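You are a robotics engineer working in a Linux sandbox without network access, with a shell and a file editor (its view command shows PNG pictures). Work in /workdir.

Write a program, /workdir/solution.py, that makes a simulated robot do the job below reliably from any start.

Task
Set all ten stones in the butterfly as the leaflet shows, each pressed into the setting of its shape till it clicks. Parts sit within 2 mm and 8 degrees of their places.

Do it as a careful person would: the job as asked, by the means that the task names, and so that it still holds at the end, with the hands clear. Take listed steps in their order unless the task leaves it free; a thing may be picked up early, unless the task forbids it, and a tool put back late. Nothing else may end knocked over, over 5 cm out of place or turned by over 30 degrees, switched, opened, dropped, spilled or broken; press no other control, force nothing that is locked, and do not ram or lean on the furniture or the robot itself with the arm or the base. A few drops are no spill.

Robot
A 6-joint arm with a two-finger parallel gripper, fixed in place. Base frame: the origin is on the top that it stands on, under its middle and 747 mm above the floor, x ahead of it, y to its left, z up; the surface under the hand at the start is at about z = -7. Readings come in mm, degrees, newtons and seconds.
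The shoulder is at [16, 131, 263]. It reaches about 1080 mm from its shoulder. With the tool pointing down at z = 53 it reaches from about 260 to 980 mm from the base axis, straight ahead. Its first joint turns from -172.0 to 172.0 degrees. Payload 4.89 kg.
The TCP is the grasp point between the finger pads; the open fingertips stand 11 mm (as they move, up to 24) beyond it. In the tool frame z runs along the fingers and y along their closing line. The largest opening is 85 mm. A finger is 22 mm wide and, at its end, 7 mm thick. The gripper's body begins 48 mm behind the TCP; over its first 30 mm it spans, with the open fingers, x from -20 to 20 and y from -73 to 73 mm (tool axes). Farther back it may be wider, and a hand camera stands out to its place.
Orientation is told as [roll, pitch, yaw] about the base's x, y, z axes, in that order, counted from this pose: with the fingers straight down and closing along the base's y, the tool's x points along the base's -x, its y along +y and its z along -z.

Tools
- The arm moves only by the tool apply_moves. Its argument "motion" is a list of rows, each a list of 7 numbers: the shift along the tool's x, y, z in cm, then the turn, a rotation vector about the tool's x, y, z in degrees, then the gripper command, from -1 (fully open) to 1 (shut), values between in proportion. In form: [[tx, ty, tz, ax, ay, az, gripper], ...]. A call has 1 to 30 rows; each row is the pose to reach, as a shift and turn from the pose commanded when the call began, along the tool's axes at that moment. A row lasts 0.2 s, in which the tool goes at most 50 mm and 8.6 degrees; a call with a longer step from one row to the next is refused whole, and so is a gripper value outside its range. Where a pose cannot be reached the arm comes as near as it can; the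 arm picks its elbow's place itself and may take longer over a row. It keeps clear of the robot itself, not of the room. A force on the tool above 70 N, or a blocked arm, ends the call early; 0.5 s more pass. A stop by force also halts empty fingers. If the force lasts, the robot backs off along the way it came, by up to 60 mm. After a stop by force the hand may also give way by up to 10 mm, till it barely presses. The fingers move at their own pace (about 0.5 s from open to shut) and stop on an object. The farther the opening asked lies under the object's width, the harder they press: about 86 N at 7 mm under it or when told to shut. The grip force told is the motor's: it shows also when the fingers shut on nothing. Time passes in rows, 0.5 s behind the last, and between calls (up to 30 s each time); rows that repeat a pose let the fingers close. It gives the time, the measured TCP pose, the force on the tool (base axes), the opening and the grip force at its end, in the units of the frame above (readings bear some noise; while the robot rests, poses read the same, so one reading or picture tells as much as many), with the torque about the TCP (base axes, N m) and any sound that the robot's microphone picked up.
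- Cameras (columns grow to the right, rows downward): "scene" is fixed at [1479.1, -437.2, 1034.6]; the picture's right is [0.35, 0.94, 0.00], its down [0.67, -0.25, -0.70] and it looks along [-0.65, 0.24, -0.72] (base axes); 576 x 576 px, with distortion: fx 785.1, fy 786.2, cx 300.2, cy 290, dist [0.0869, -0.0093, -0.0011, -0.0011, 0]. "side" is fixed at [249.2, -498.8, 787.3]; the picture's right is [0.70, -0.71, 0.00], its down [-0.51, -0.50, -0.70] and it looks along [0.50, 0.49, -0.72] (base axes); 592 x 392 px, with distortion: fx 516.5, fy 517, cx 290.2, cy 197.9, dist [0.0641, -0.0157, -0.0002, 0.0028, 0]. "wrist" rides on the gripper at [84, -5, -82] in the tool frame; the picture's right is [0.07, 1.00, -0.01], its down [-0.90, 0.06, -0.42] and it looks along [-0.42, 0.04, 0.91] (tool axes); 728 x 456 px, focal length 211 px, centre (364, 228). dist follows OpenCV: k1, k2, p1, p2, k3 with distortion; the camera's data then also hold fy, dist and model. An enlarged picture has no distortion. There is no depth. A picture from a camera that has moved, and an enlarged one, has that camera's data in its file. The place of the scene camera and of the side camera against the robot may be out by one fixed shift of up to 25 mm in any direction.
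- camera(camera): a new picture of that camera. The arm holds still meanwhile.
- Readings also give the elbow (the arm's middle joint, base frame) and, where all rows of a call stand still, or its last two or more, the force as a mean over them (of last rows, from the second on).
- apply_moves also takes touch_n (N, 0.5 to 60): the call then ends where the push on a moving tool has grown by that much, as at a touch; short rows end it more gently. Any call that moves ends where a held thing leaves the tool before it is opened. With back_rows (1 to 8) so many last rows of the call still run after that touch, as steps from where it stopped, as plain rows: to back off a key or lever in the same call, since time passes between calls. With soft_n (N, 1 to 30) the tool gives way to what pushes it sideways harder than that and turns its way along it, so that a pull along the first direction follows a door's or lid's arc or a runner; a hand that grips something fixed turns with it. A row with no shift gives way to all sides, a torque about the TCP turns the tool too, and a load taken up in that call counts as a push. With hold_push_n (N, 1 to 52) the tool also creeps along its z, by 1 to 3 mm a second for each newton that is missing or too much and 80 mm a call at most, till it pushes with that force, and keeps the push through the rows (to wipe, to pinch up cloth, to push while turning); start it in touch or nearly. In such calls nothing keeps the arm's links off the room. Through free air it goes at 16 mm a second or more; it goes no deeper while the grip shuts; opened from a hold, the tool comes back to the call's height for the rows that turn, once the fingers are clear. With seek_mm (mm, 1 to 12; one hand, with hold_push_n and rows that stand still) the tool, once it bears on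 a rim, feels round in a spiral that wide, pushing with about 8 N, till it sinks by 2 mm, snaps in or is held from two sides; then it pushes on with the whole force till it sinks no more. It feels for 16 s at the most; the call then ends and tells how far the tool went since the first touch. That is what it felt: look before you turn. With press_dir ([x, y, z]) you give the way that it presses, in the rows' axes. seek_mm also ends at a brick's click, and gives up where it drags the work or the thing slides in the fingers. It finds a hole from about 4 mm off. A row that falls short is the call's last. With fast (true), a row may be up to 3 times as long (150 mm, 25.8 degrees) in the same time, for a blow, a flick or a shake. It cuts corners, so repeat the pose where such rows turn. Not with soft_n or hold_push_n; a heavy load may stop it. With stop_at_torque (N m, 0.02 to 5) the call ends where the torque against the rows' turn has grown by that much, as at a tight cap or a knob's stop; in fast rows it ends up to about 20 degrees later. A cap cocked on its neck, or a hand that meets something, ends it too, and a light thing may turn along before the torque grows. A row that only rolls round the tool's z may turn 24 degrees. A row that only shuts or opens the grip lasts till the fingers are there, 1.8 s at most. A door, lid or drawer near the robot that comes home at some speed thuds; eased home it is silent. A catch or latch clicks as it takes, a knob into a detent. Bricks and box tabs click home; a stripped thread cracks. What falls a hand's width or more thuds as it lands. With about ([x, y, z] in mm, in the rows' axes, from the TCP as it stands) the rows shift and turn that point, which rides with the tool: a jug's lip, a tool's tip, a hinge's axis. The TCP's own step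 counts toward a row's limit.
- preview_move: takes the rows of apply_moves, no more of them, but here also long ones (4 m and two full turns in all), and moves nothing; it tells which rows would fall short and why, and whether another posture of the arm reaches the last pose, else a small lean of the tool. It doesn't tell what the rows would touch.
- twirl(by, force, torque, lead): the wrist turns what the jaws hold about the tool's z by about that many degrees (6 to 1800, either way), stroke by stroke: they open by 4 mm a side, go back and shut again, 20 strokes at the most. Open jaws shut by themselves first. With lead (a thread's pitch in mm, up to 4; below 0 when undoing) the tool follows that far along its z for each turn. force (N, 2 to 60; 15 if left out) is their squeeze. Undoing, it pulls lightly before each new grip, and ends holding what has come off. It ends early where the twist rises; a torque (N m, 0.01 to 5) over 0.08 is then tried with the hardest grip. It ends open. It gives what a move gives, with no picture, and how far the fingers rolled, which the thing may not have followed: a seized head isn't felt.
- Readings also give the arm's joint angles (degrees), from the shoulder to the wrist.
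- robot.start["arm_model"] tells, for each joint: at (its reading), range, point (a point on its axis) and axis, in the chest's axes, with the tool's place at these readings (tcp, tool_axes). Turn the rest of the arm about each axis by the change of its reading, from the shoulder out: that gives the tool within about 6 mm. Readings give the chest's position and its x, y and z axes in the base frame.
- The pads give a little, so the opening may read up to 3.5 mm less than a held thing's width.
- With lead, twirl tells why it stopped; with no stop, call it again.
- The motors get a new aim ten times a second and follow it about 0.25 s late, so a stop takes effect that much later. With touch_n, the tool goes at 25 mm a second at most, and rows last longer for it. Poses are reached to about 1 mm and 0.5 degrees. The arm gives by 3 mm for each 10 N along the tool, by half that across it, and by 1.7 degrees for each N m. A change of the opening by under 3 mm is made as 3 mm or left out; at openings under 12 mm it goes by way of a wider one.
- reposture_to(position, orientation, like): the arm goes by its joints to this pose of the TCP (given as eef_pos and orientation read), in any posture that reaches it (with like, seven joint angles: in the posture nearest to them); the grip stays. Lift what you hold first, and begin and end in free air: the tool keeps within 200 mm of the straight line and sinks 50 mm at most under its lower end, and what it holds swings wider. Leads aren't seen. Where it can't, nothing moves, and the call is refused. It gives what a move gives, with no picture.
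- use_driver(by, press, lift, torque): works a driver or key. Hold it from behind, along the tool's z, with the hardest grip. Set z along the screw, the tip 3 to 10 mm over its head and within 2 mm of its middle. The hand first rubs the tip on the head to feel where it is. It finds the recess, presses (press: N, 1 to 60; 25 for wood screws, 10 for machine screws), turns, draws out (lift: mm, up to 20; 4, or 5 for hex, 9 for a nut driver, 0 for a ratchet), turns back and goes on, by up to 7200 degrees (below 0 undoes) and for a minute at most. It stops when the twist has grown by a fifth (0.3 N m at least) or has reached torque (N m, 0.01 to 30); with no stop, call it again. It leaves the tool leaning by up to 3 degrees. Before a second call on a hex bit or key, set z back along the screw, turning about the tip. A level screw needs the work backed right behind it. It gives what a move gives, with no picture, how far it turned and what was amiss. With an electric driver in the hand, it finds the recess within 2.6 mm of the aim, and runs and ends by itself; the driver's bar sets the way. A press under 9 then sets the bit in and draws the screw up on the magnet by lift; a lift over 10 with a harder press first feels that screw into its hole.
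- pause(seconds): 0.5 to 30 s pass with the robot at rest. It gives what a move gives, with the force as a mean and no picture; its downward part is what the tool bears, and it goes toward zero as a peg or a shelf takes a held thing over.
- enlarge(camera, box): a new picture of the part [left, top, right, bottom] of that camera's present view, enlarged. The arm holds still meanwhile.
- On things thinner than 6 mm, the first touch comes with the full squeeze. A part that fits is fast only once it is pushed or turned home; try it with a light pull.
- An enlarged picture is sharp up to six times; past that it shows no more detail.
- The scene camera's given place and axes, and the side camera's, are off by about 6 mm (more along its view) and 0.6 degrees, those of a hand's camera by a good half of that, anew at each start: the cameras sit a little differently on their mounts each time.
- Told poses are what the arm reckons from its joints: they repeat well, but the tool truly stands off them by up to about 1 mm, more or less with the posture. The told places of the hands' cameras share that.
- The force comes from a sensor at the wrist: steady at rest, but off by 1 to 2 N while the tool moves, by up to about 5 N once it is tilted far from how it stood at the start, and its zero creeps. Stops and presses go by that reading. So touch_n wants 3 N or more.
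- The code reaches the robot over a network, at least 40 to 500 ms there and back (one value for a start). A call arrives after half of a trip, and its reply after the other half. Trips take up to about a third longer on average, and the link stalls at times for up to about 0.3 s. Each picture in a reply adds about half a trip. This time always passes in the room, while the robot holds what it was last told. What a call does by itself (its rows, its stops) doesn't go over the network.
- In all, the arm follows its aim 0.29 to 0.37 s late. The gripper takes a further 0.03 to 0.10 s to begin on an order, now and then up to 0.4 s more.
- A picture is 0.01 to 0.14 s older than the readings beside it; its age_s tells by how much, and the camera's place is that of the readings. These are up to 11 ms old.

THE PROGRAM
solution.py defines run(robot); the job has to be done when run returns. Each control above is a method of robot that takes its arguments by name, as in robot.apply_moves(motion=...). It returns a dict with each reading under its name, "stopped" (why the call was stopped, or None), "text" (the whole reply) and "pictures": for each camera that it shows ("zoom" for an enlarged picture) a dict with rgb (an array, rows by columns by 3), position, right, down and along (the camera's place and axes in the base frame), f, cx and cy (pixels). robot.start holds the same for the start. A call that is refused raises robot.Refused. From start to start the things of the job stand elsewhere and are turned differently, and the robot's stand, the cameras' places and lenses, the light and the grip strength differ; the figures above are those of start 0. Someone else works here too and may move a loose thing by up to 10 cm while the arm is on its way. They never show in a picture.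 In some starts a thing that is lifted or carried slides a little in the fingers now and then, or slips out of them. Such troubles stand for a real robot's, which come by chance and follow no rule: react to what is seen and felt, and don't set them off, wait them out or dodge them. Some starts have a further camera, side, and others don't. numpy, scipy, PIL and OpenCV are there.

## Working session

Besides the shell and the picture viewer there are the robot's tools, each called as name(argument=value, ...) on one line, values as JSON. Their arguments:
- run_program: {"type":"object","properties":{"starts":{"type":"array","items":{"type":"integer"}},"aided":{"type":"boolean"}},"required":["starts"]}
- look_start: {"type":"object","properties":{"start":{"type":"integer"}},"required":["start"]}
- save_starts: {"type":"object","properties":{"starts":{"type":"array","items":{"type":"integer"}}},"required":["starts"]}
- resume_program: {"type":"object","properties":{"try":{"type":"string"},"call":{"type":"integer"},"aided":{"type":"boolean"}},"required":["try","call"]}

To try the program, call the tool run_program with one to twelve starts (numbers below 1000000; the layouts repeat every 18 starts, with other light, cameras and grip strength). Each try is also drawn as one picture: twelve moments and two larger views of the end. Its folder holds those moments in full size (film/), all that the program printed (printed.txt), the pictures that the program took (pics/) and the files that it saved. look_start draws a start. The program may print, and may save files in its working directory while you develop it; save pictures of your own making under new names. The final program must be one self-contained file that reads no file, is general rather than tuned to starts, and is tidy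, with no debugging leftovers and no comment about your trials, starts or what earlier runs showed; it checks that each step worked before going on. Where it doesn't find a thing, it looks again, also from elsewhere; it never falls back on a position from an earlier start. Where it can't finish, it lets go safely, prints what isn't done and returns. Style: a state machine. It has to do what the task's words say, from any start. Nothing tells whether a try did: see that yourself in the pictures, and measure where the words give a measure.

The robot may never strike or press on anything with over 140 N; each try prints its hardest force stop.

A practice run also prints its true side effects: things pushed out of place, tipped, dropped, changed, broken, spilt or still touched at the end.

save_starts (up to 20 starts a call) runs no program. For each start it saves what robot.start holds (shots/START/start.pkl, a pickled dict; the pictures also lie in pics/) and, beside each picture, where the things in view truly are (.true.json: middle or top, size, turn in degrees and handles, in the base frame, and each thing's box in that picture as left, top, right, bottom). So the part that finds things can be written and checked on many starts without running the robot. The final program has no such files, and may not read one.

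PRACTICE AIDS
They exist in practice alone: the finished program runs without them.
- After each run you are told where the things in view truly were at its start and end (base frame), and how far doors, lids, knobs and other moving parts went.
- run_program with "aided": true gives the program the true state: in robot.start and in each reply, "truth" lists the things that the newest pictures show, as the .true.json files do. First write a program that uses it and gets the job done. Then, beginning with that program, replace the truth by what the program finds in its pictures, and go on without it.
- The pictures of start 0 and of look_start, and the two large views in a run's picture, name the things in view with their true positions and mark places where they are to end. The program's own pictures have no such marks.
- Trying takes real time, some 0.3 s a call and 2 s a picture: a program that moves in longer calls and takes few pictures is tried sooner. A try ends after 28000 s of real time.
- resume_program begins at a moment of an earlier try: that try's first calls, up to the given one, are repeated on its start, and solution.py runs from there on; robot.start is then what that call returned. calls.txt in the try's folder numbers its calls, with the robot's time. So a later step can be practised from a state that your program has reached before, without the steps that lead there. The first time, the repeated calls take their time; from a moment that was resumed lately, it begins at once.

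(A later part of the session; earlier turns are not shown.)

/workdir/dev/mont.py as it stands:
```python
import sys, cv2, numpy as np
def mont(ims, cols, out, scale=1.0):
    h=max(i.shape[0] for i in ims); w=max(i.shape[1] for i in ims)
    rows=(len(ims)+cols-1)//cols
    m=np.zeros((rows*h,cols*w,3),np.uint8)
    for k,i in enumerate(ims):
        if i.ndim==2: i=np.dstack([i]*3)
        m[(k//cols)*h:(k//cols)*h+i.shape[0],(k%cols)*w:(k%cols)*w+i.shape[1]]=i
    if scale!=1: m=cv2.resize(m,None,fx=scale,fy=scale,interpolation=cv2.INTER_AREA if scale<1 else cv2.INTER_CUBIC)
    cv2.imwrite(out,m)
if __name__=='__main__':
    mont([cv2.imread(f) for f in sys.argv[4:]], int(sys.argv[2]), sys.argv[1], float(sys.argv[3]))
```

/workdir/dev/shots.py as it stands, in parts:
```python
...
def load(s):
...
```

```bash
cd /workdir && cut -c1-130 runs/006_start0/printed.txt | head -16; cd dev; python3 -c "
import pickle,numpy as np
from mont import mont
L=pickle.load(open('../runs/006_start0/log.pkl','rb'))
G=[l['pic']['rgb'][:,:,::-1] for l in L if l['tag']=='grip']
mont([G[i] for i in (0,2,4,8,10,12)],3,'m1.png')
G=[l['pic']['rgb'][:,:,::-1] for l in L if l['tag'] in('gripw','gripz')]
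mont(G[2:8],2,'m2.png')
for l in L[:8]: print(l['pic']['position'],l['pic']['along'],l['pic']['f'],l['pic']['cx'],l['pic']['cy'],l['box'],l['pic']['rgb'].shape)
"
```

```text
at [811. -20. 150.] clock: 5.5 | eef_pos: [810.9, -19.2, 150.1] | orientation: [0.0, 0.0, 0.0] | wrist_force: [-0.7, -1.0, 0.2] | 
at [747. -20.  70.] clock: 8.8 | eef_pos: [747.1, -19.9, 69.7] | orientation: [0.0, 0.0, 0.0] | wrist_force: [-0.5, -1.3, 0.0] | m
at [769.   52.7 150. ] clock: 12.9 | eef_pos: [768.7, 52.7, 149.8] | orientation: [-0.2, 0.1, 60.0] | wrist_force: [-1.3, -0.9, -0
at [737.   -2.7  70. ] clock: 16.2 | eef_pos: [737.4, -3.0, 69.8] | orientation: [0.0, 0.0, 60.0] | wrist_force: [0.2, -0.6, 0.3] 
at [685.   52.7 150. ] clock: 20.3 | eef_pos: [685.6, 52.6, 149.8] | orientation: [0.0, -0.3, 120.0] | wrist_force: [-0.7, -1.2, 0
at [717.   -2.7  70. ] clock: 23.6 | eef_pos: [717.5, -2.6, 69.8] | orientation: [0.0, -0.3, 120.0] | wrist_force: [-0.4, -0.1, -0
at [648.1   8.7 150. ] clock: 27.4 | eef_pos: [647.9, 8.4, 149.9] | orientation: [0.1, 0.2, 159.9] | wrist_force: [-0.7, -1.1, -0.
at [708.2 -13.2  70. ] clock: 30.8 | eef_pos: [708.0, -13.1, 69.3] | orientation: [0.1, 0.2, 159.9] | wrist_force: [-0.1, -0.3, 0.
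at [769.  -92.7 150. ] clock: 39.6 | eef_pos: [768.9, -93.1, 150.0] | orientation: [-0.2, 0.1, -60.0] | wrist_force: [-0.2, -0.3, 
at [737.  -37.3  70. ] clock: 42.9 | eef_pos: [737.2, -37.5, 70.0] | orientation: [-0.2, 0.1, -60.0] | wrist_force: [-0.3, -1.1, 0
at [685.  -92.7 150. ] clock: 47.0 | eef_pos: [684.7, -92.6, 149.7] | orientation: [0.0, 0.2, -119.9] | wrist_force: [0.1, -0.9, -
at [717.  -37.3  70. ] clock: 50.3 | eef_pos: [717.8, -37.3, 69.8] | orientation: [-0.1, 0.0, -119.9] | wrist_force: [-1.1, -0.4, 
tilt [747.  -57.6 106.4] [20, 0, 0] clock: 57.9 | eef_pos: [746.8, -56.9, 105.9] | orientation: [19.9, 0.0, -0.1] | wrist_force: [
tilt [747.   17.6 106.4] [-20, 0, 0] clock: 62.5 | eef_pos: [747.2, 16.7, 105.7] | orientation: [-20.2, -0.1, -0.3] | wrist_force:
tilt [783.4 -20.   99.5] [0, 20, 0] clock: 66.8 | eef_pos: [783.2, -19.9, 99.5] | orientation: [0.1, 20.1, 0.2] | wrist_force: [0.
tilt [708.2 -20.  113.2] [0, -20, 0] clock: 70.7 | eef_pos: [708.7, -19.5, 113.0] | orientation: [-0.1, -19.9, 0.3] | wrist_force:
[726.6 -24.7 232.6] [ 0.4244  0.0342 -0.9049] 211.1 364.0 228.0 None (456, 728, 3)
[726.6 -24.7 232.6] [ 0.4244  0.0342 -0.9049] 359.0 358.9 387.8 [np.float64(153.37627991337393), np.float64(0.0), np.float64(581.6115740310211), np.float64(268.2352941176471)] (456, 728, 3)
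[726.6 -24.7 232.6] [ 0.4243  0.0342 -0.9049] 757.9 464.5 800.7 [np.float64(235.63663237519577), np.float64(5.663283237890155), np.float64(437.85885459741803), np.float64(132.32994990455683)] (456, 728, 3)
[726.6 -24.7 232.5] [ 0.4243  0.0342 -0.9049] 757.9 213.2 779.1 [np.float64(305.0710447015805), np.float64(11.62678504989357), np.float64(507.2932669238028), np.float64(138.29345171656024)] (456, 728, 3)
[726.6 -24.7 232.5] [ 0.4243  0.0342 -0.9049] 757.9 468.1 420.1 [np.float64(234.39465652956986), np.float64(111.75959919883677), np.float64(436.6168787517921), np.float64(238.4262658655034)] (456, 728, 3)
[726.6 -24.7 232.5] [ 0.4243  0.0342 -0.9049] 757.0 261.8 405.5 [np.float64(291.839005492022), np.float64(115.70712277692515), np.float64(494.0612277142442), np.float64(242.37378944359182)] (456, 728, 3)
[662.5 -25.2 152.2] [ 0.424   0.0342 -0.905 ] 211.1 364.0 228.0 None (456, 728, 3)
[662.5 -25.2 152.2] [ 0.4241  0.0342 -0.905 ] 632.4 491.3 434.7 [np.float64(200.76654741885903), np.float64(83.37838251661319), np.float64(443.43321408552566), np.float64(235.3783825166132)] (456, 728, 3)
```

View /workdir/dev/m1.png

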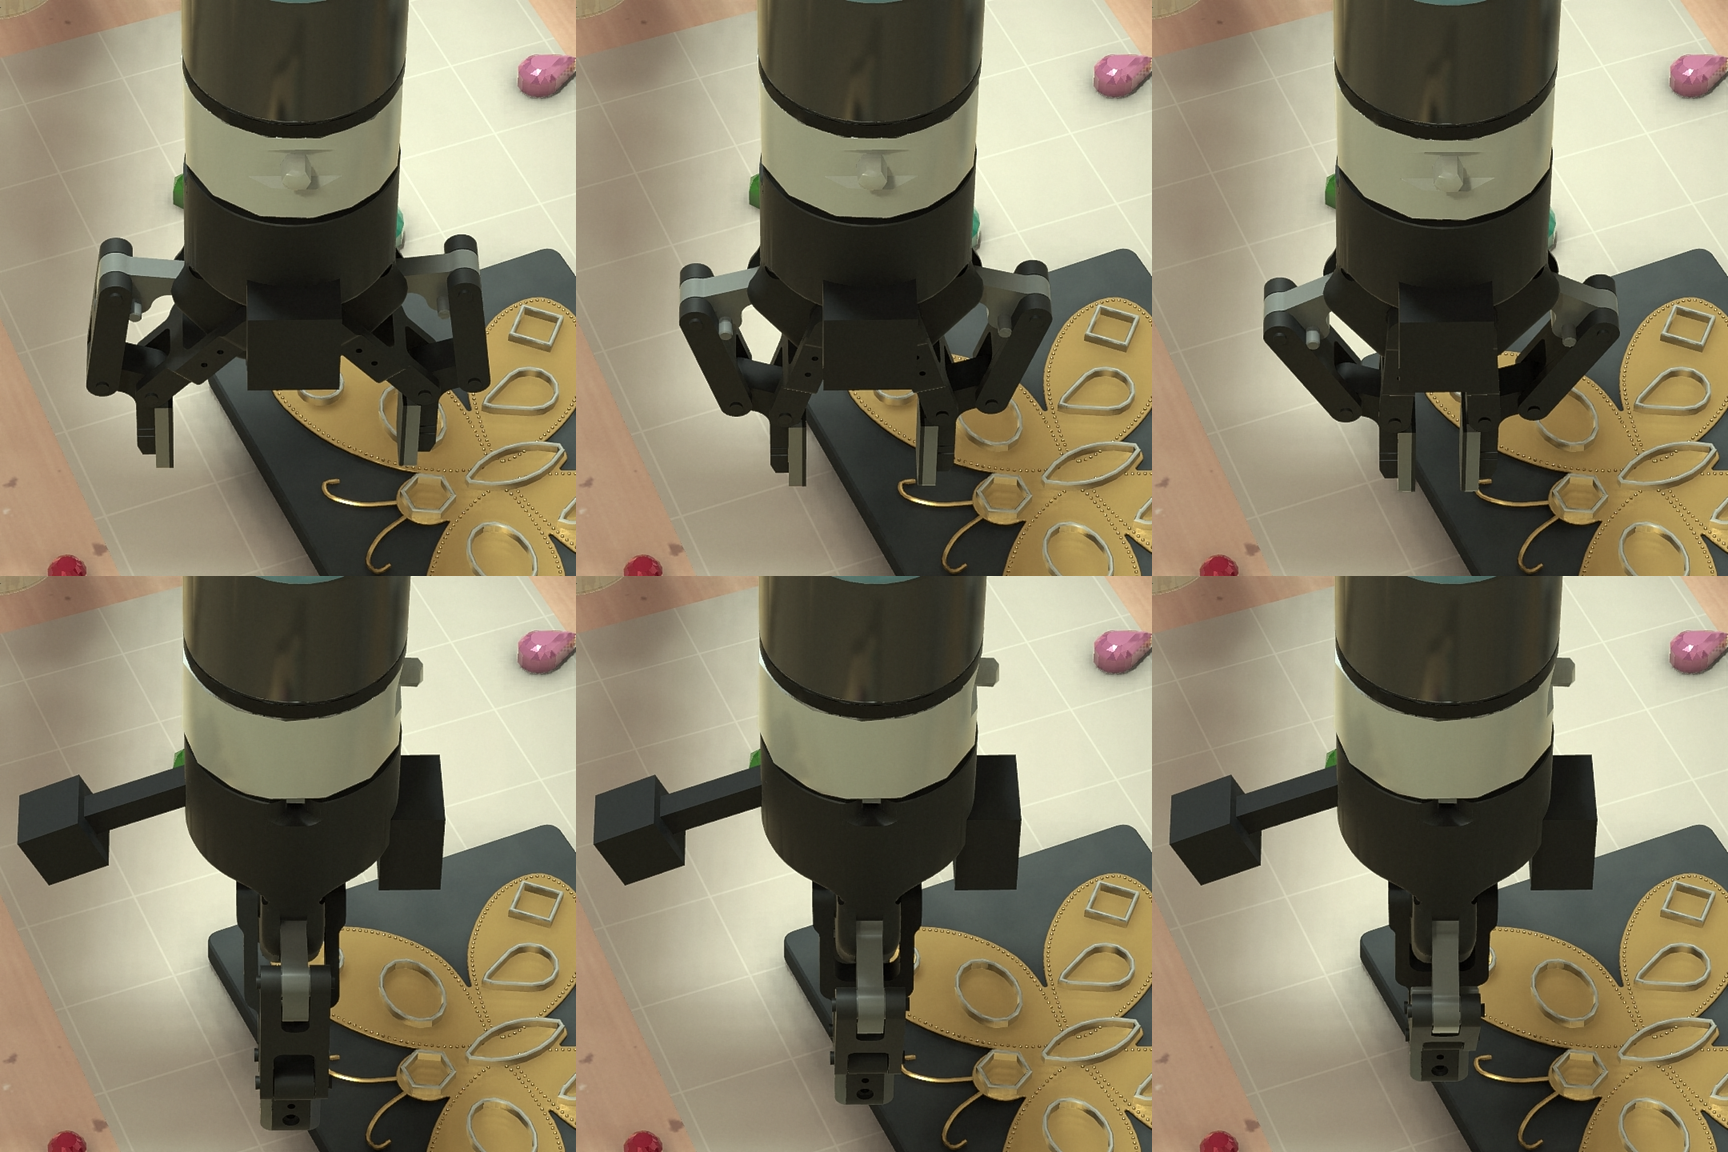

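View /workdir/dev/m2.png

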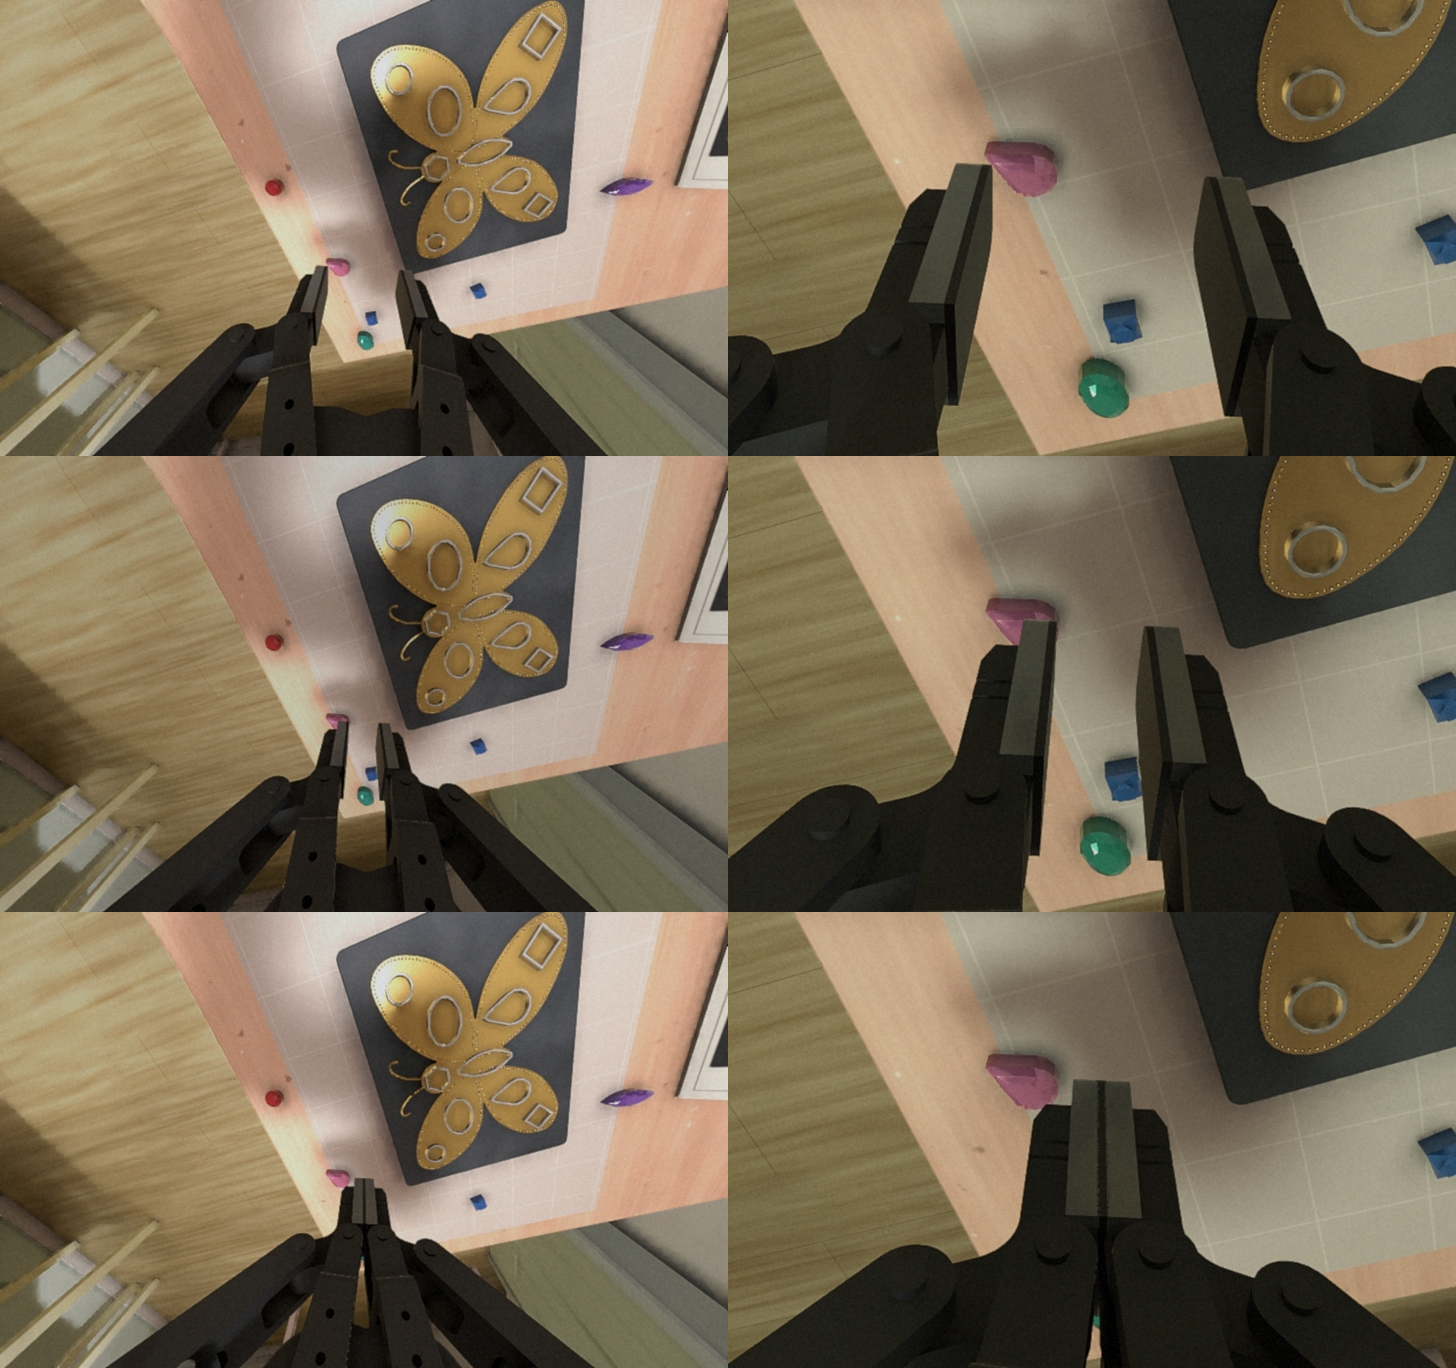

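```bash
cd /workdir/dev && cat > geo.py <<'EOF'
import numpy as np, cv2
from scipy.spatial.transform import Rotation as Rot
def rotz(a):
    c,s=np.cos(np.radians(a)),np.sin(np.radians(a)); return np.array([[c,-s,0],[s,c,0],[0,0,1.]])
def campose(pic, d=np.zeros(6)):
    R=np.column_stack([pic['right'],pic['down'],pic['along']]); u,_,v=np.linalg.svd(R); R=u@v
    return pic['position']+R@d[:3], R@Rot.from_rotvec(d[3:6],degrees=True).as_matrix()
OFF=-0.5
def project(pic,P,d=np.zeros(6)):
    c,R=campose(pic,d); q=(P-c)@R
    k=1+(d[6] if len(d)>6 else 0); o=OFF+(d[7] if len(d)>7 else 0)
    return np.stack([pic['cx']+o+k*pic['f']*q[...,0]/q[...,2],pic['cy']+o+k*pic['f']*q[...,1]/q[...,2]],-1)
def ortho(pic,centre,yaw,half,res,d=np.zeros(6)):
    xs=np.arange(-half[0],half[0]+1e-6,res); ys=np.arange(half[1],-half[1]-1e-6,-res)
    X,Y=np.meshgrid(xs,ys); P=np.dstack([X,Y,0*X])@rotz(yaw).T+centre
    uv=project(pic,P,d).astype(np.float32)
    return cv2.remap(pic['rgb'],uv[...,0],uv[...,1],cv2.INTER_CUBIC)
EOF
python3 -c "
import pickle
from geo import *
L=pickle.load(open('../runs/006_start0/log.pkl','rb'))
acc=0;n=0
for l in L[2:6]:
    o=ortho(l['pic'],np.array([727,-20,9.]),-177,(120,90),0.15).astype(float); acc=acc+o; n=n+(o.sum(2,keepdims=True)>0)
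o=(acc/np.maximum(n,1)).astype(np.uint8)[:,:,::-1].copy()
for x in range(-120,121,20): cv2.line(o,(int((x+120)/.15),0),(int((x+120)/.15),2000),(255,255,0),1); cv2.putText(o,str(x),(int((x+120)/.15),15),0,.5,(255,255,255))
for y in range(-80,81,20): cv2.line(o,(0,int((90-y)/.15)),(2000,int((90-y)/.15)),(255,255,0),1); cv2.putText(o,str(y),(0,int((90-y)/.15)),0,.5,(255,255,255))
cv2.imwrite('m1.png',o)
"
```

```text
(no output)
```

View /workdir/dev/m1.png

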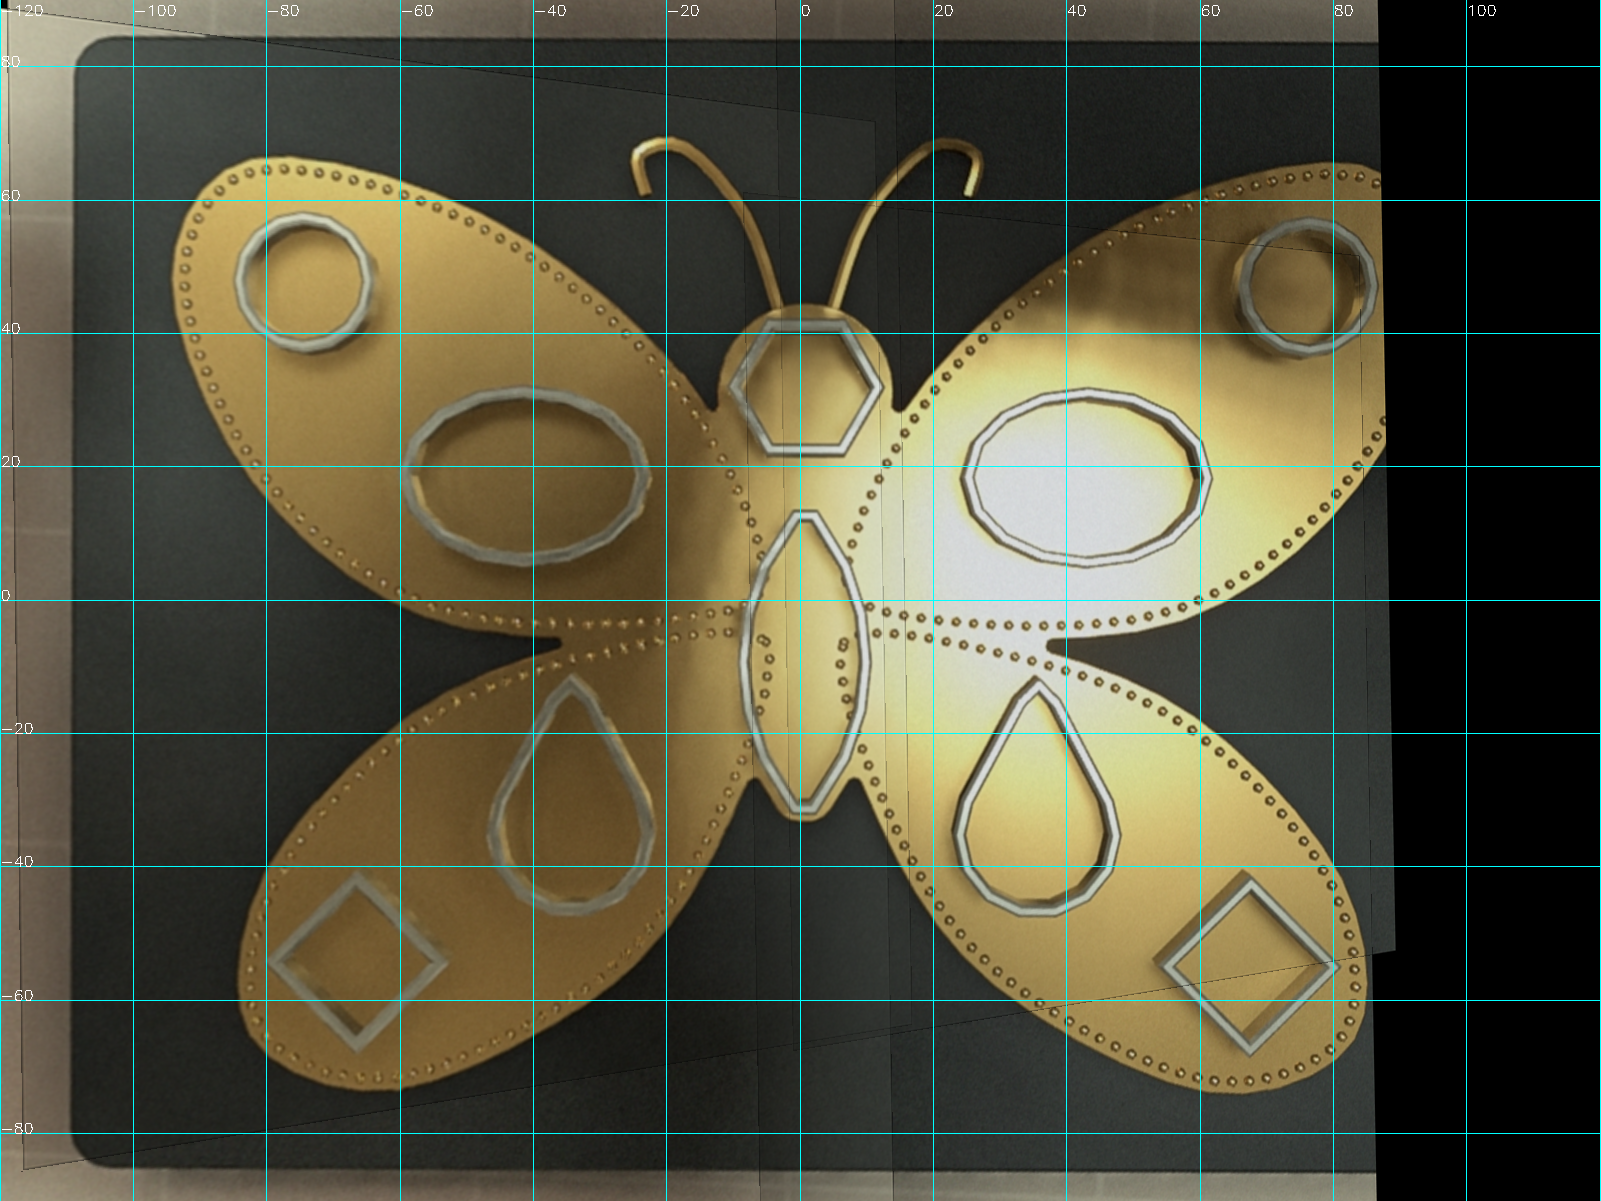

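```bash
cd /workdir/dev && cat > model1.py <<'EOF'
import pickle,sys
from geo import *
from scipy.interpolate import CubicSpline
from scipy.optimize import least_squares
from scipy.ndimage import gaussian_filter1d
L=[l for l in pickle.load(open('../runs/006_start0/log.pkl','rb')) if l['tag'] in('part','plaque')]
def mm(p): p=np.array(p,float); return np.c_[-(p[:,0]*.15-120-.7),90-p[:,1]*.15+.5]
up=mm([(708,398),(690,370),(640,320),(580,270),(520,235),(440,195),(360,167),(290,156),(235,163),(198,190),(178,230),(172,280),(180,340),(205,410),(245,480),(300,545),(370,592),(450,625),(535,637)])
lo=mm([(535,658),(480,680),(400,720),(340,770),(290,830),(255,900),(238,970),(243,1020),(270,1060),(320,1083),(380,1090),(450,1080),(530,1052),(600,1008),(660,945),(710,870),(745,795)])
def curve(K,n):
    t=np.r_[0,np.cumsum(np.linalg.norm(np.diff(K,axis=0),axis=1))]; s=CubicSpline(t,K); u=np.linspace(0,t[-1],n) if n else t
    d=s(u,1); d/=np.linalg.norm(d,axis=1,keepdims=True); return s(u),np.c_[-d[:,1],d[:,0]]
nu=curve(up,0)[1]; nl=curve(lo,0)[1]
def model(m):
    a,na=curve(up+nu*m[:len(up),None],90); b,nb=curve(lo+nl*m[len(up):len(up)+len(lo),None],75)
    hx,hy,zr,cy=m[-4:]
    P=np.c_[np.r_[a,b],np.zeros(165)]; N=np.r_[na,nb]
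    t=np.linspace(3,100,20); u=np.linspace(-75,75,30)
    P=np.r_[P,np.c_[t,0*t+hy+cy,0*t+zr],np.c_[t,0*t-hy+cy,0*t+zr],np.c_[0*u+hx,u,0*u+zr]]; N=np.r_[N,[[0,1]]*20,[[0,-1]]*20,[[1,0]]*30]
    sg=np.r_[-np.ones(165),np.ones(70)]
    return np.r_[P,P*[-1,1,1]],np.c_[np.r_[N,N*[-1,1]],np.zeros(2*len(N))],np.r_[sg,sg]
def search(img,uv,n,sg,half):
    t=np.arange(-half,half+.01,.5); q=(uv[:,None]+n[:,None]*t[None,:,None]).astype(np.float32)
    pr=cv2.remap(img,q[...,0],q[...,1],cv2.INTER_LINEAR,borderValue=np.nan)
    g=gaussian_filter1d(pr,1.5,axis=1,order=1)*sg[:,None]; ok=~np.isnan(g).any(1); g=np.nan_to_num(g)
    k=np.clip(g.argmax(1),1,len(t)-2); i=np.arange(len(k)); a,b,c=g[i,k-1],g[i,k],g[i,k+1]
    return t[k]+.25*np.clip((c-a)/(2*b-a-c+1e-9),-1,1), b*ok*(k>1)*(k<len(t)-2)
def world(x,P): return P@(rotz(x[11])@Rot.from_rotvec([x[12],x[13],0],degrees=True).as_matrix()).T+x[8:11]
if __name__=='__main__':
  x=np.r_[np.zeros(8),727,-20,9,-177,0,0,np.zeros(len(up)+len(lo)),110,85,-3,0]
  for l in L: l['g']=cv2.GaussianBlur(l['pic']['rgb'][...,0].astype(np.float32),(0,0),.7)
  for it,hm in enumerate((6,4,2,1,.8)):
    P,N,sg=model(x[14:]); W=world(x,P); NW=N@rotz(x[11]).T; obs=[]
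    for l in L:
        c,_=campose(l['pic'],x[:6]); uv=project(l['pic'],W,x[:8]); tg=project(l['pic'],W+np.cross([0,0,1],NW),x[:8])-uv; n2=project(l['pic'],W+NW,x[:8])-uv
        n=np.c_[tg[:,1],-tg[:,0]]; n/=np.linalg.norm(n,axis=1,keepdims=True); sc=(n*n2).sum(1); n*=np.sign(sc)[:,None]; sc=abs(sc)
        o,s=search(l['g'],uv,n,sg,max(3,hm*np.median(sc)))
        far=((c-W)*NW).sum(1)/(c[2]-W[:,2])<0.03
        k=np.where((s>2.5)&far)[0]; obs.append((l,k,uv[k]+n[k]*o[k,None],n[k],sc[k]))
    def res(x,split=False):
        W=world(x,model(x[14:])[0])
        r=[((project(l['pic'],W[k],x[:8])-q)*n).sum(1)/sc for l,k,q,n,sc in obs]
        return r if split else np.r_[np.concatenate(r),x[6]*(1e4 if len(sys.argv)>1 else 0),x[7]*(1e2 if len(sys.argv)>1 else 0)]
    x=least_squares(res,x,loss='cauchy',f_scale=hm/6,x_scale='jac').x; r=res(x)
    print(it,len(r),np.median(abs(r))*1.48,np.round(x[:14],3),np.round(x[-4:],2))
  pickle.dump(x,open('x1.pkl','wb'))
  # per pose residual shift
  P=model(x[14:])[0]
  keys=[]
  for l in L:
      if l['p'] not in keys: keys.append(l['p'])
  for key in keys:
      def r2(d):
          y=x.copy(); y[8:12]+=d; W=world(y,P)
          return np.concatenate([((project(l['pic'],W[k],x[:8])-q)*n).sum(1)/sc for l,k,q,n,sc in obs if l['p']==key])
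      s=least_squares(r2,np.zeros(4),loss='cauchy',f_scale=.1); print(key,[l['o'] for l in L if l['p']==key][0],np.round(s.x,2),round(np.median(abs(s.fun))*1.48,3))
  print(np.round(up+nu*x[14:14+len(up),None],2).tolist()); print(np.round(lo+nl*x[14+len(up):-4,None],2).tolist())
EOF
time python3 model1.py; python3 model1.py fix | head -5
```

```text
0 13451 0.16859570392490858 [-8.43000e-01  8.63000e-01  3.90000e-01  6.80000e-02  9.30000e-02
 -9.90000e-02  0.00000e+00  7.00000e-02  7.26881e+02 -1.85030e+01
  9.38000e+00 -1.77149e+02  1.64000e-01  7.30000e-02] [111.07  85.83  -2.95   1.39]
1 13581 0.1655665591286535 [-8.54000e-01  8.36000e-01  4.37000e-01  6.40000e-02  9.50000e-02
 -1.02000e-01  0.00000e+00  6.10000e-02  7.26932e+02 -1.93810e+01
  9.36300e+00 -1.77144e+02  1.66000e-01  7.20000e-02] [111.07  85.83  -2.95   0.51]
2 13807 0.1595552635376811 [-8.47000e-01  8.21000e-01  5.06000e-01  6.10000e-02  9.40000e-02
 -1.05000e-01  0.00000e+00  5.70000e-02  7.26869e+02 -1.79610e+01
  9.35100e+00 -1.77141e+02  1.73000e-01  6.80000e-02] [111.09  85.85  -3.     1.93]
3 13916 0.15424908493944553 [-8.34000e-01  8.11000e-01  5.97000e-01  6.20000e-02  9.10000e-02
 -1.12000e-01 -0.00000e+00  4.60000e-02  7.26918e+02 -1.87810e+01
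  9.33800e+00 -1.77136e+02  1.83000e-01  6.90000e-02] [111.1   85.88  -3.06   1.1 ]
4 13943 0.15261982221506484 [-8.34000e-01  8.08000e-01  6.27000e-01  6.20000e-02  9.20000e-02
 -1.16000e-01 -0.00000e+00  4.20000e-02  7.26885e+02 -1.80970e+01
  9.33100e+00 -1.77132e+02  1.82000e-01  6.80000e-02] [111.11  85.89  -3.07   1.78]
[810.9, -19.2, 150.1] [0.0, 0.0, 0.0] [0.05 0.1  0.   0.02] 0.087
[747.1, -19.9, 69.7] [0.0, 0.0, 0.0] [-0.24  0.13 -0.03 -0.01] 0.077
[768.7, 52.7, 149.8] [-0.2, 0.1, 60.0] [ 0.08 -0.03 -0.05  0.01] 0.084
[737.4, -3.0, 69.8] [0.0, 0.0, 60.0] [-0.26  0.24 -0.25 -0.02] 0.069
[685.6, 52.6, 149.8] [0.0, -0.3, 120.0] [ 0.02 -0.15 -0.04 -0.  ] 0.096
[717.5, -2.6, 69.8] [0.0, -0.3, 120.0] [-0.12  0.07 -0.28  0.01] 0.065
[647.9, 8.4, 149.9] [0.1, 0.2, 159.9] [-0.04 -0.03 -0.02  0.01] 0.08
[708.0, -13.1, 69.3] [0.1, 0.2, 159.9] [-0.26  0.24 -0.27  0.01] 0.067
[768.9, -93.1, 150.0] [-0.2, 0.1, -60.0] [-0.01 -0.29 -0.11  0.01] 0.086
[737.2, -37.5, 70.0] [-0.2, 0.1, -60.0] [-0.06  0.12  0.26 -0.05] 0.062
[684.7, -92.6, 149.7] [0.0, 0.2, -119.9] [ 0.04  0.13 -0.1   0.01] 0.095
[717.8, -37.3, 69.8] [-0.1, 0.0, -119.9] [-0.23  0.1   0.09  0.02] 0.094
[746.8, -56.9, 105.9] [19.9, 0.0, -0.1] [ 0.06 -0.07 -0.    0.02] 0.082
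[747.2, 16.7, 105.7] [-20.2, -0.1, -0.3] [-0.18  0.02  0.18  0.  ] 0.083
[783.2, -19.9, 99.5] [0.1, 20.1, 0.2] [ 0.03  0.08 -0.18 -0.02] 0.091
[708.7, -19.5, 113.0] [-0.1, -19.9, 0.3] [-0.14  0.12  0.23  0.  ] 0.1
[[14.4, 30.85], [17.33, 34.9], [24.46, 42.77], [33.34, 50.51], [41.99, 56.59], [54.03, 62.77], [66.35, 66.79], [77.14, 68.59], [85.88, 67.15], [91.29, 62.23], [94.04, 56.01], [94.62, 48.5], [92.7, 39.74], [88.51, 29.67], [82.28, 19.63], [73.92, 10.74], [64.22, 3.56], [52.57, -1.08], [40.48, -2.69]]
[[41.24, -6.27], [49.55, -9.42], [61.34, -16.52], [70.11, -24.59], [77.69, -33.68], [82.92, -44.32], [84.53, -55.04], [83.01, -62.08], [78.72, -66.74], [72.17, -69.82], [63.73, -71.03], [53.82, -68.98], [42.77, -63.98], [32.9, -58.03], [23.4, -49.92], [15.69, -39.17], [10.24, -28.26]]
0 13451 0.16798179925325477 [-8.51000e-01  8.65000e-01  4.62000e-01  7.40000e-02  8.90000e-02
 -1.01000e-01  0.00000e+00  2.00000e-03  7.26881e+02 -1.85050e+01
  9.38700e+00 -1.77146e+02  1.64000e-01  7.50000e-02] [111.08  85.83  -2.95   1.39]
1 13581 0.16466637311359528 [-8.61000e-01  8.35000e-01  4.76000e-01  6.80000e-02  9.20000e-02
 -1.04000e-01  0.00000e+00  2.00000e-03  7.26932e+02 -1.93680e+01
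real	0m23.518s
user	0m36.782s
sys	0m0.410s
```

```bash
cd /workdir/dev && python3 - <<'EOF'
s=open('model1.py').read()
s=s.replace("l['g']=cv2.GaussianBlur(l['pic']['rgb'][...,0].astype(np.float32),(0,0),.7)","l['g']=cv2.GaussianBlur(l['pic']['rgb'][...,0].astype(np.float32),(0,0),.7)")
s=s.replace("hx,hy,zr,cy=m[-4:]","hx,hy,zr,cy=m[-4:]; cy=0").replace("90-p[:,1]*.15+.5","90-p[:,1]*.15+1.2")
s=s.replace("""    g=gaussian_filter1d(pr,1.5,axis=1,order=1)*sg[:,None]; ok=~np.isnan(g).any(1); g=np.nan_to_num(g)
    k=np.clip(g.argmax(1),1,len(t)-2);""","""    g=gaussian_filter1d(pr,1.5,axis=1,order=1)*sg[:,None]; ok=~np.isnan(g).any(1); g=np.nan_to_num(g)
    w=np.nan_to_num(gaussian_filter1d(np.log(pr+20),6,axis=1,order=1,mode='nearest'))*sg[:,None]
    k=np.clip((g*(abs(np.arange(len(t))-w.argmax(1)[:,None])<5)).argmax(1),1,len(t)-2);""")
s=s.replace("x=np.r_[np.zeros(8),727,-20,9,-177,0,0,np.zeros(len(up)+len(lo)),110,85,-3,0]","x=np.r_[-.83,.8,.6,.06,.09,-.11,0,0,726.95,-19.9,9.3,-177.13,.18,.07,np.zeros(len(up)+len(lo)),111.1,85.9,-3,0]").replace("(6,4,2,1,.8)","(3,2,1.5,1,1)")
s=s.replace("      s=least_squares(r2,np.zeros(4),loss='cauchy',f_scale=.1);","      s=least_squares(r2,np.zeros(4),loss='cauchy',f_scale=.1); per[tuple(key)]=s.x;").replace("  keys=[]","  keys=[]; per={}")
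s+="  pickle.dump((x,per),open('x1.pkl','wb'))\n"
open('model1.py','w').write(s)
EOF
python3 model1.py fix | tail -22
cat > ort1.py <<'EOF'
from model1 import *
x,per=pickle.load(open('x1.pkl','rb'))
def stack(z,res=.1,box=(-2,100,-76,74),mirror=True):
    xs=np.arange(box[0],box[1],res); ys=np.arange(box[3],box[2],-res); X,Y=np.meshgrid(xs,ys); S=[]
    for l in L:
        if l['tag']!='part': continue
        y=x.copy(); y[8:12]+=per[tuple(l['p'])]
        for m in (1,-1):
            uv=project(l['pic'],world(y,np.dstack([m*X,Y,0*X+z])),x[:8]).astype(np.float32)
            S.append(cv2.remap(l['pic']['rgb'],uv[...,0],uv[...,1],cv2.INTER_CUBIC))
    acc=np.zeros(S[0].shape); n=0
    for s in S: k=(s.min(2,keepdims=True)>8); acc+=s*k; n=n+k
    return (acc/np.maximum(n,1)).astype(np.uint8)
if __name__=='__main__':
    from mont import mont
    mont([stack(z,.1,(20,85,-70,-8))[:,:,::-1] for z in (0,3,3.5,4,4.5,5)],3,'m1.png',.9)
EOF
python3 ort1.py
```

```text
  9.34100e+00 -1.77137e+02  1.84000e-01  6.80000e-02] [ 1.11110000e+02  8.58900000e+01 -3.07000000e+00  1.87556452e+08]
4 13929 0.15387508358205187 [-8.35000e-01  8.01000e-01  5.52000e-01  6.30000e-02  8.70000e-02
 -1.12000e-01 -0.00000e+00  0.00000e+00  7.26971e+02 -1.98760e+01
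  9.34100e+00 -1.77137e+02  1.85000e-01  6.80000e-02] [ 1.11110000e+02  8.58900000e+01 -3.07000000e+00  1.50045165e+09]
[810.9, -19.2, 150.1] [0.0, 0.0, 0.0] [0.05 0.11 0.01 0.01] 0.091
[747.1, -19.9, 69.7] [0.0, 0.0, 0.0] [-0.25  0.13 -0.01 -0.01] 0.08
[768.7, 52.7, 149.8] [-0.2, 0.1, 60.0] [ 0.08 -0.04 -0.05  0.01] 0.09
[737.4, -3.0, 69.8] [0.0, 0.0, 60.0] [-0.26  0.24 -0.25 -0.02] 0.082
[685.6, 52.6, 149.8] [0.0, -0.3, 120.0] [ 0.02 -0.15 -0.04  0.  ] 0.099
[717.5, -2.6, 69.8] [0.0, -0.3, 120.0] [-0.1   0.07 -0.27  0.01] 0.07
[647.9, 8.4, 149.9] [0.1, 0.2, 159.9] [-0.04 -0.03 -0.02  0.01] 0.085
[708.0, -13.1, 69.3] [0.1, 0.2, 159.9] [-0.26  0.25 -0.27  0.01] 0.067
[768.9, -93.1, 150.0] [-0.2, 0.1, -60.0] [-0.01 -0.29 -0.1   0.01] 0.091
[737.2, -37.5, 70.0] [-0.2, 0.1, -60.0] [-0.07  0.13  0.27 -0.05] 0.061
[684.7, -92.6, 149.7] [0.0, 0.2, -119.9] [ 0.05  0.14 -0.1   0.01] 0.097
[717.8, -37.3, 69.8] [-0.1, 0.0, -119.9] [-0.24  0.11  0.1   0.03] 0.097
[746.8, -56.9, 105.9] [19.9, 0.0, -0.1] [ 0.05 -0.08 -0.    0.02] 0.084
[747.2, 16.7, 105.7] [-20.2, -0.1, -0.3] [-0.19  0.02  0.18 -0.  ] 0.083
[783.2, -19.9, 99.5] [0.1, 20.1, 0.2] [ 0.04  0.08 -0.17 -0.02] 0.088
[708.7, -19.5, 113.0] [-0.1, -19.9, 0.3] [-0.15  0.13  0.23  0.  ] 0.103
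[[15.75, 30.88], [18.55, 34.63], [25.66, 42.14], [34.46, 49.6], [42.98, 55.42], [54.96, 61.35], [66.95, 65.17], [77.24, 66.8], [85.06, 65.75], [90.12, 61.98], [93.3, 56.5], [94.72, 49.2], [93.4, 40.27], [89.5, 29.91], [83.51, 19.5], [75.15, 10.07], [65.22, 2.37], [53.24, -2.69], [40.45, -4.46]]
[[40.34, -7.76], [48.69, -10.82], [60.26, -17.48], [68.89, -25.11], [76.48, -33.78], [82.18, -43.9], [84.47, -54.34], [83.9, -61.68], [80.0, -67.57], [72.74, -71.43], [63.69, -72.81], [53.26, -70.56], [41.84, -65.25], [31.6, -58.9], [22.11, -50.23], [14.63, -39.06], [9.3, -27.92]]
```

View /workdir/dev/m1.png

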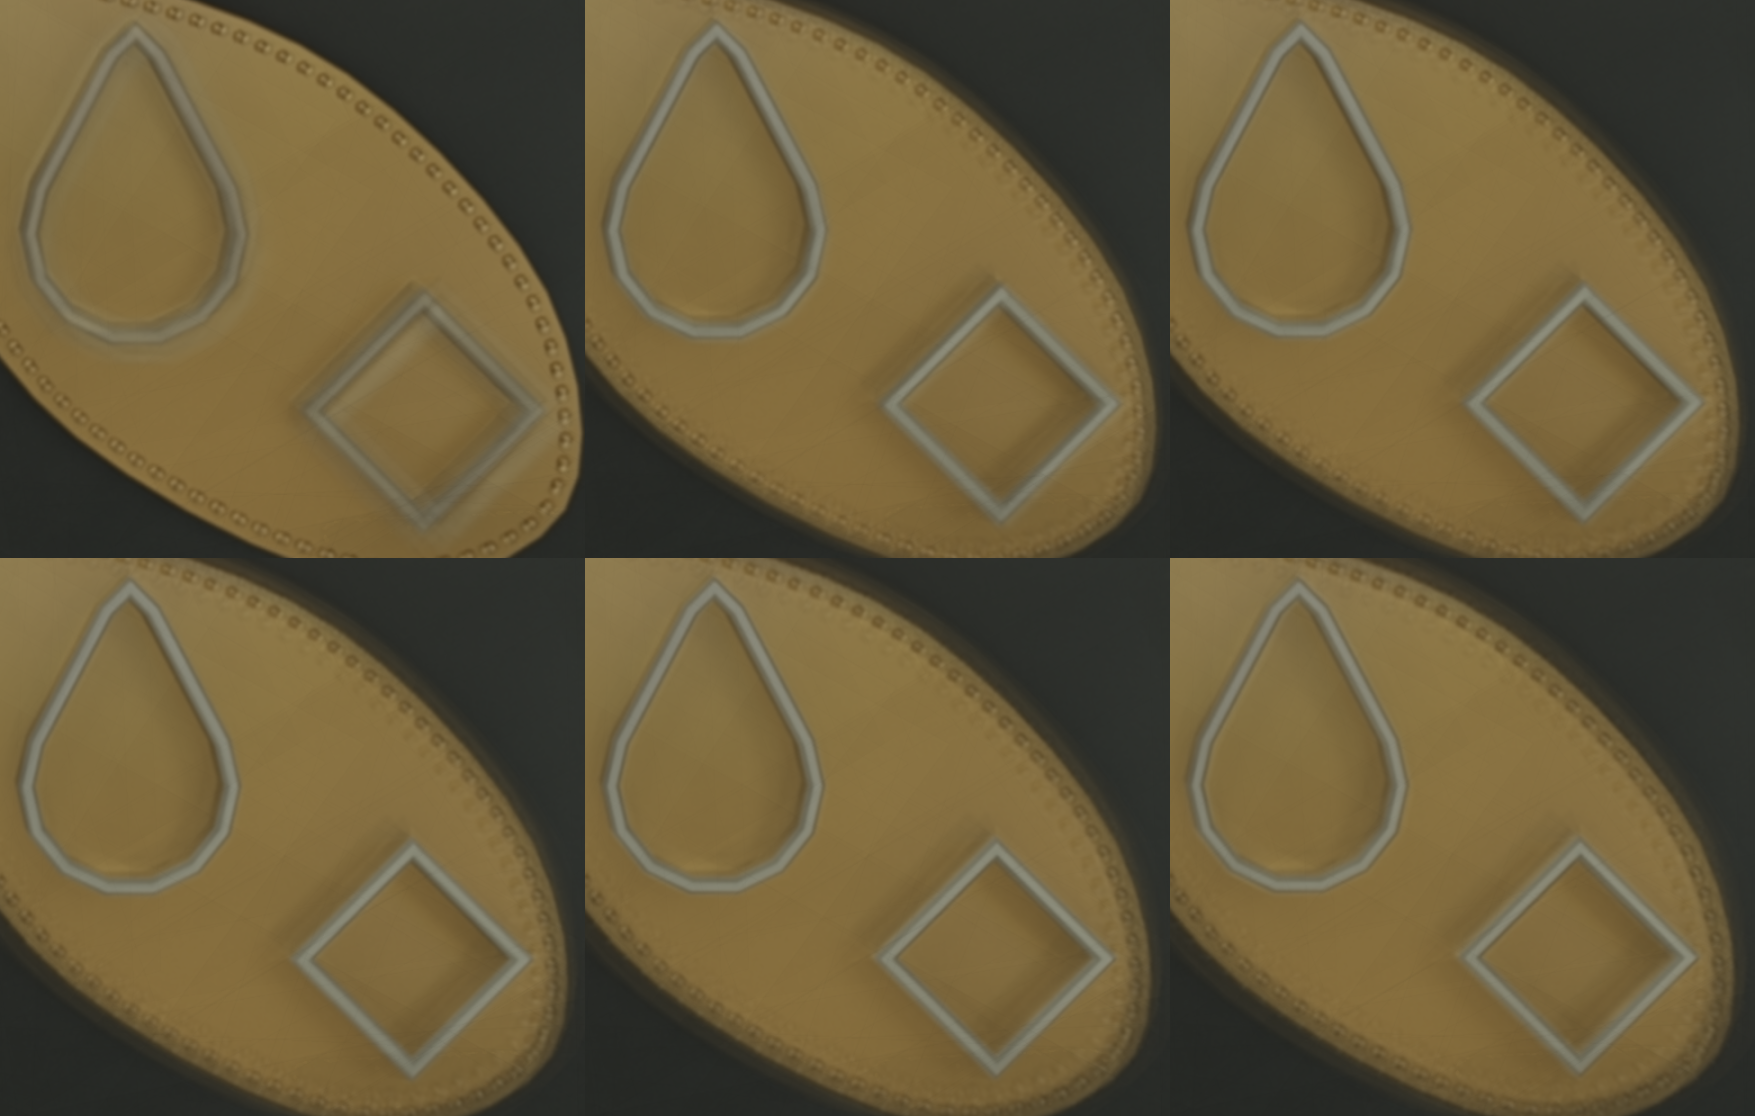

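```bash
cd /workdir/dev && cat > ort2.py <<'EOF'
from ort1 import *
S=111.11/110
o=stack(4.25,.08*S,(-14*S,90*S,-70*S,62*S))[:,:,::-1].copy(); cv2.imwrite('bez.png',o)
o=cv2.convertScaleAbs(o,alpha=1.6)
for X in range(-10,91,10): cv2.line(o,(int((X+14)/.08),0),(int((X+14)/.08),2000),(255,255,0),1); cv2.putText(o,str(X),(int((X+14)/.08),15),0,.5,(255,255,255))
for Y in range(-60,61,10): cv2.line(o,(0,int((62-Y)/.08)),(2000,int((62-Y)/.08)),(255,255,0),1); cv2.putText(o,str(Y),(0,int((62-Y)/.08)),0,.5,(255,255,255))
cv2.imwrite('m1.png',o)
EOF
python3 ort2.py
```

```text
(no output)
```

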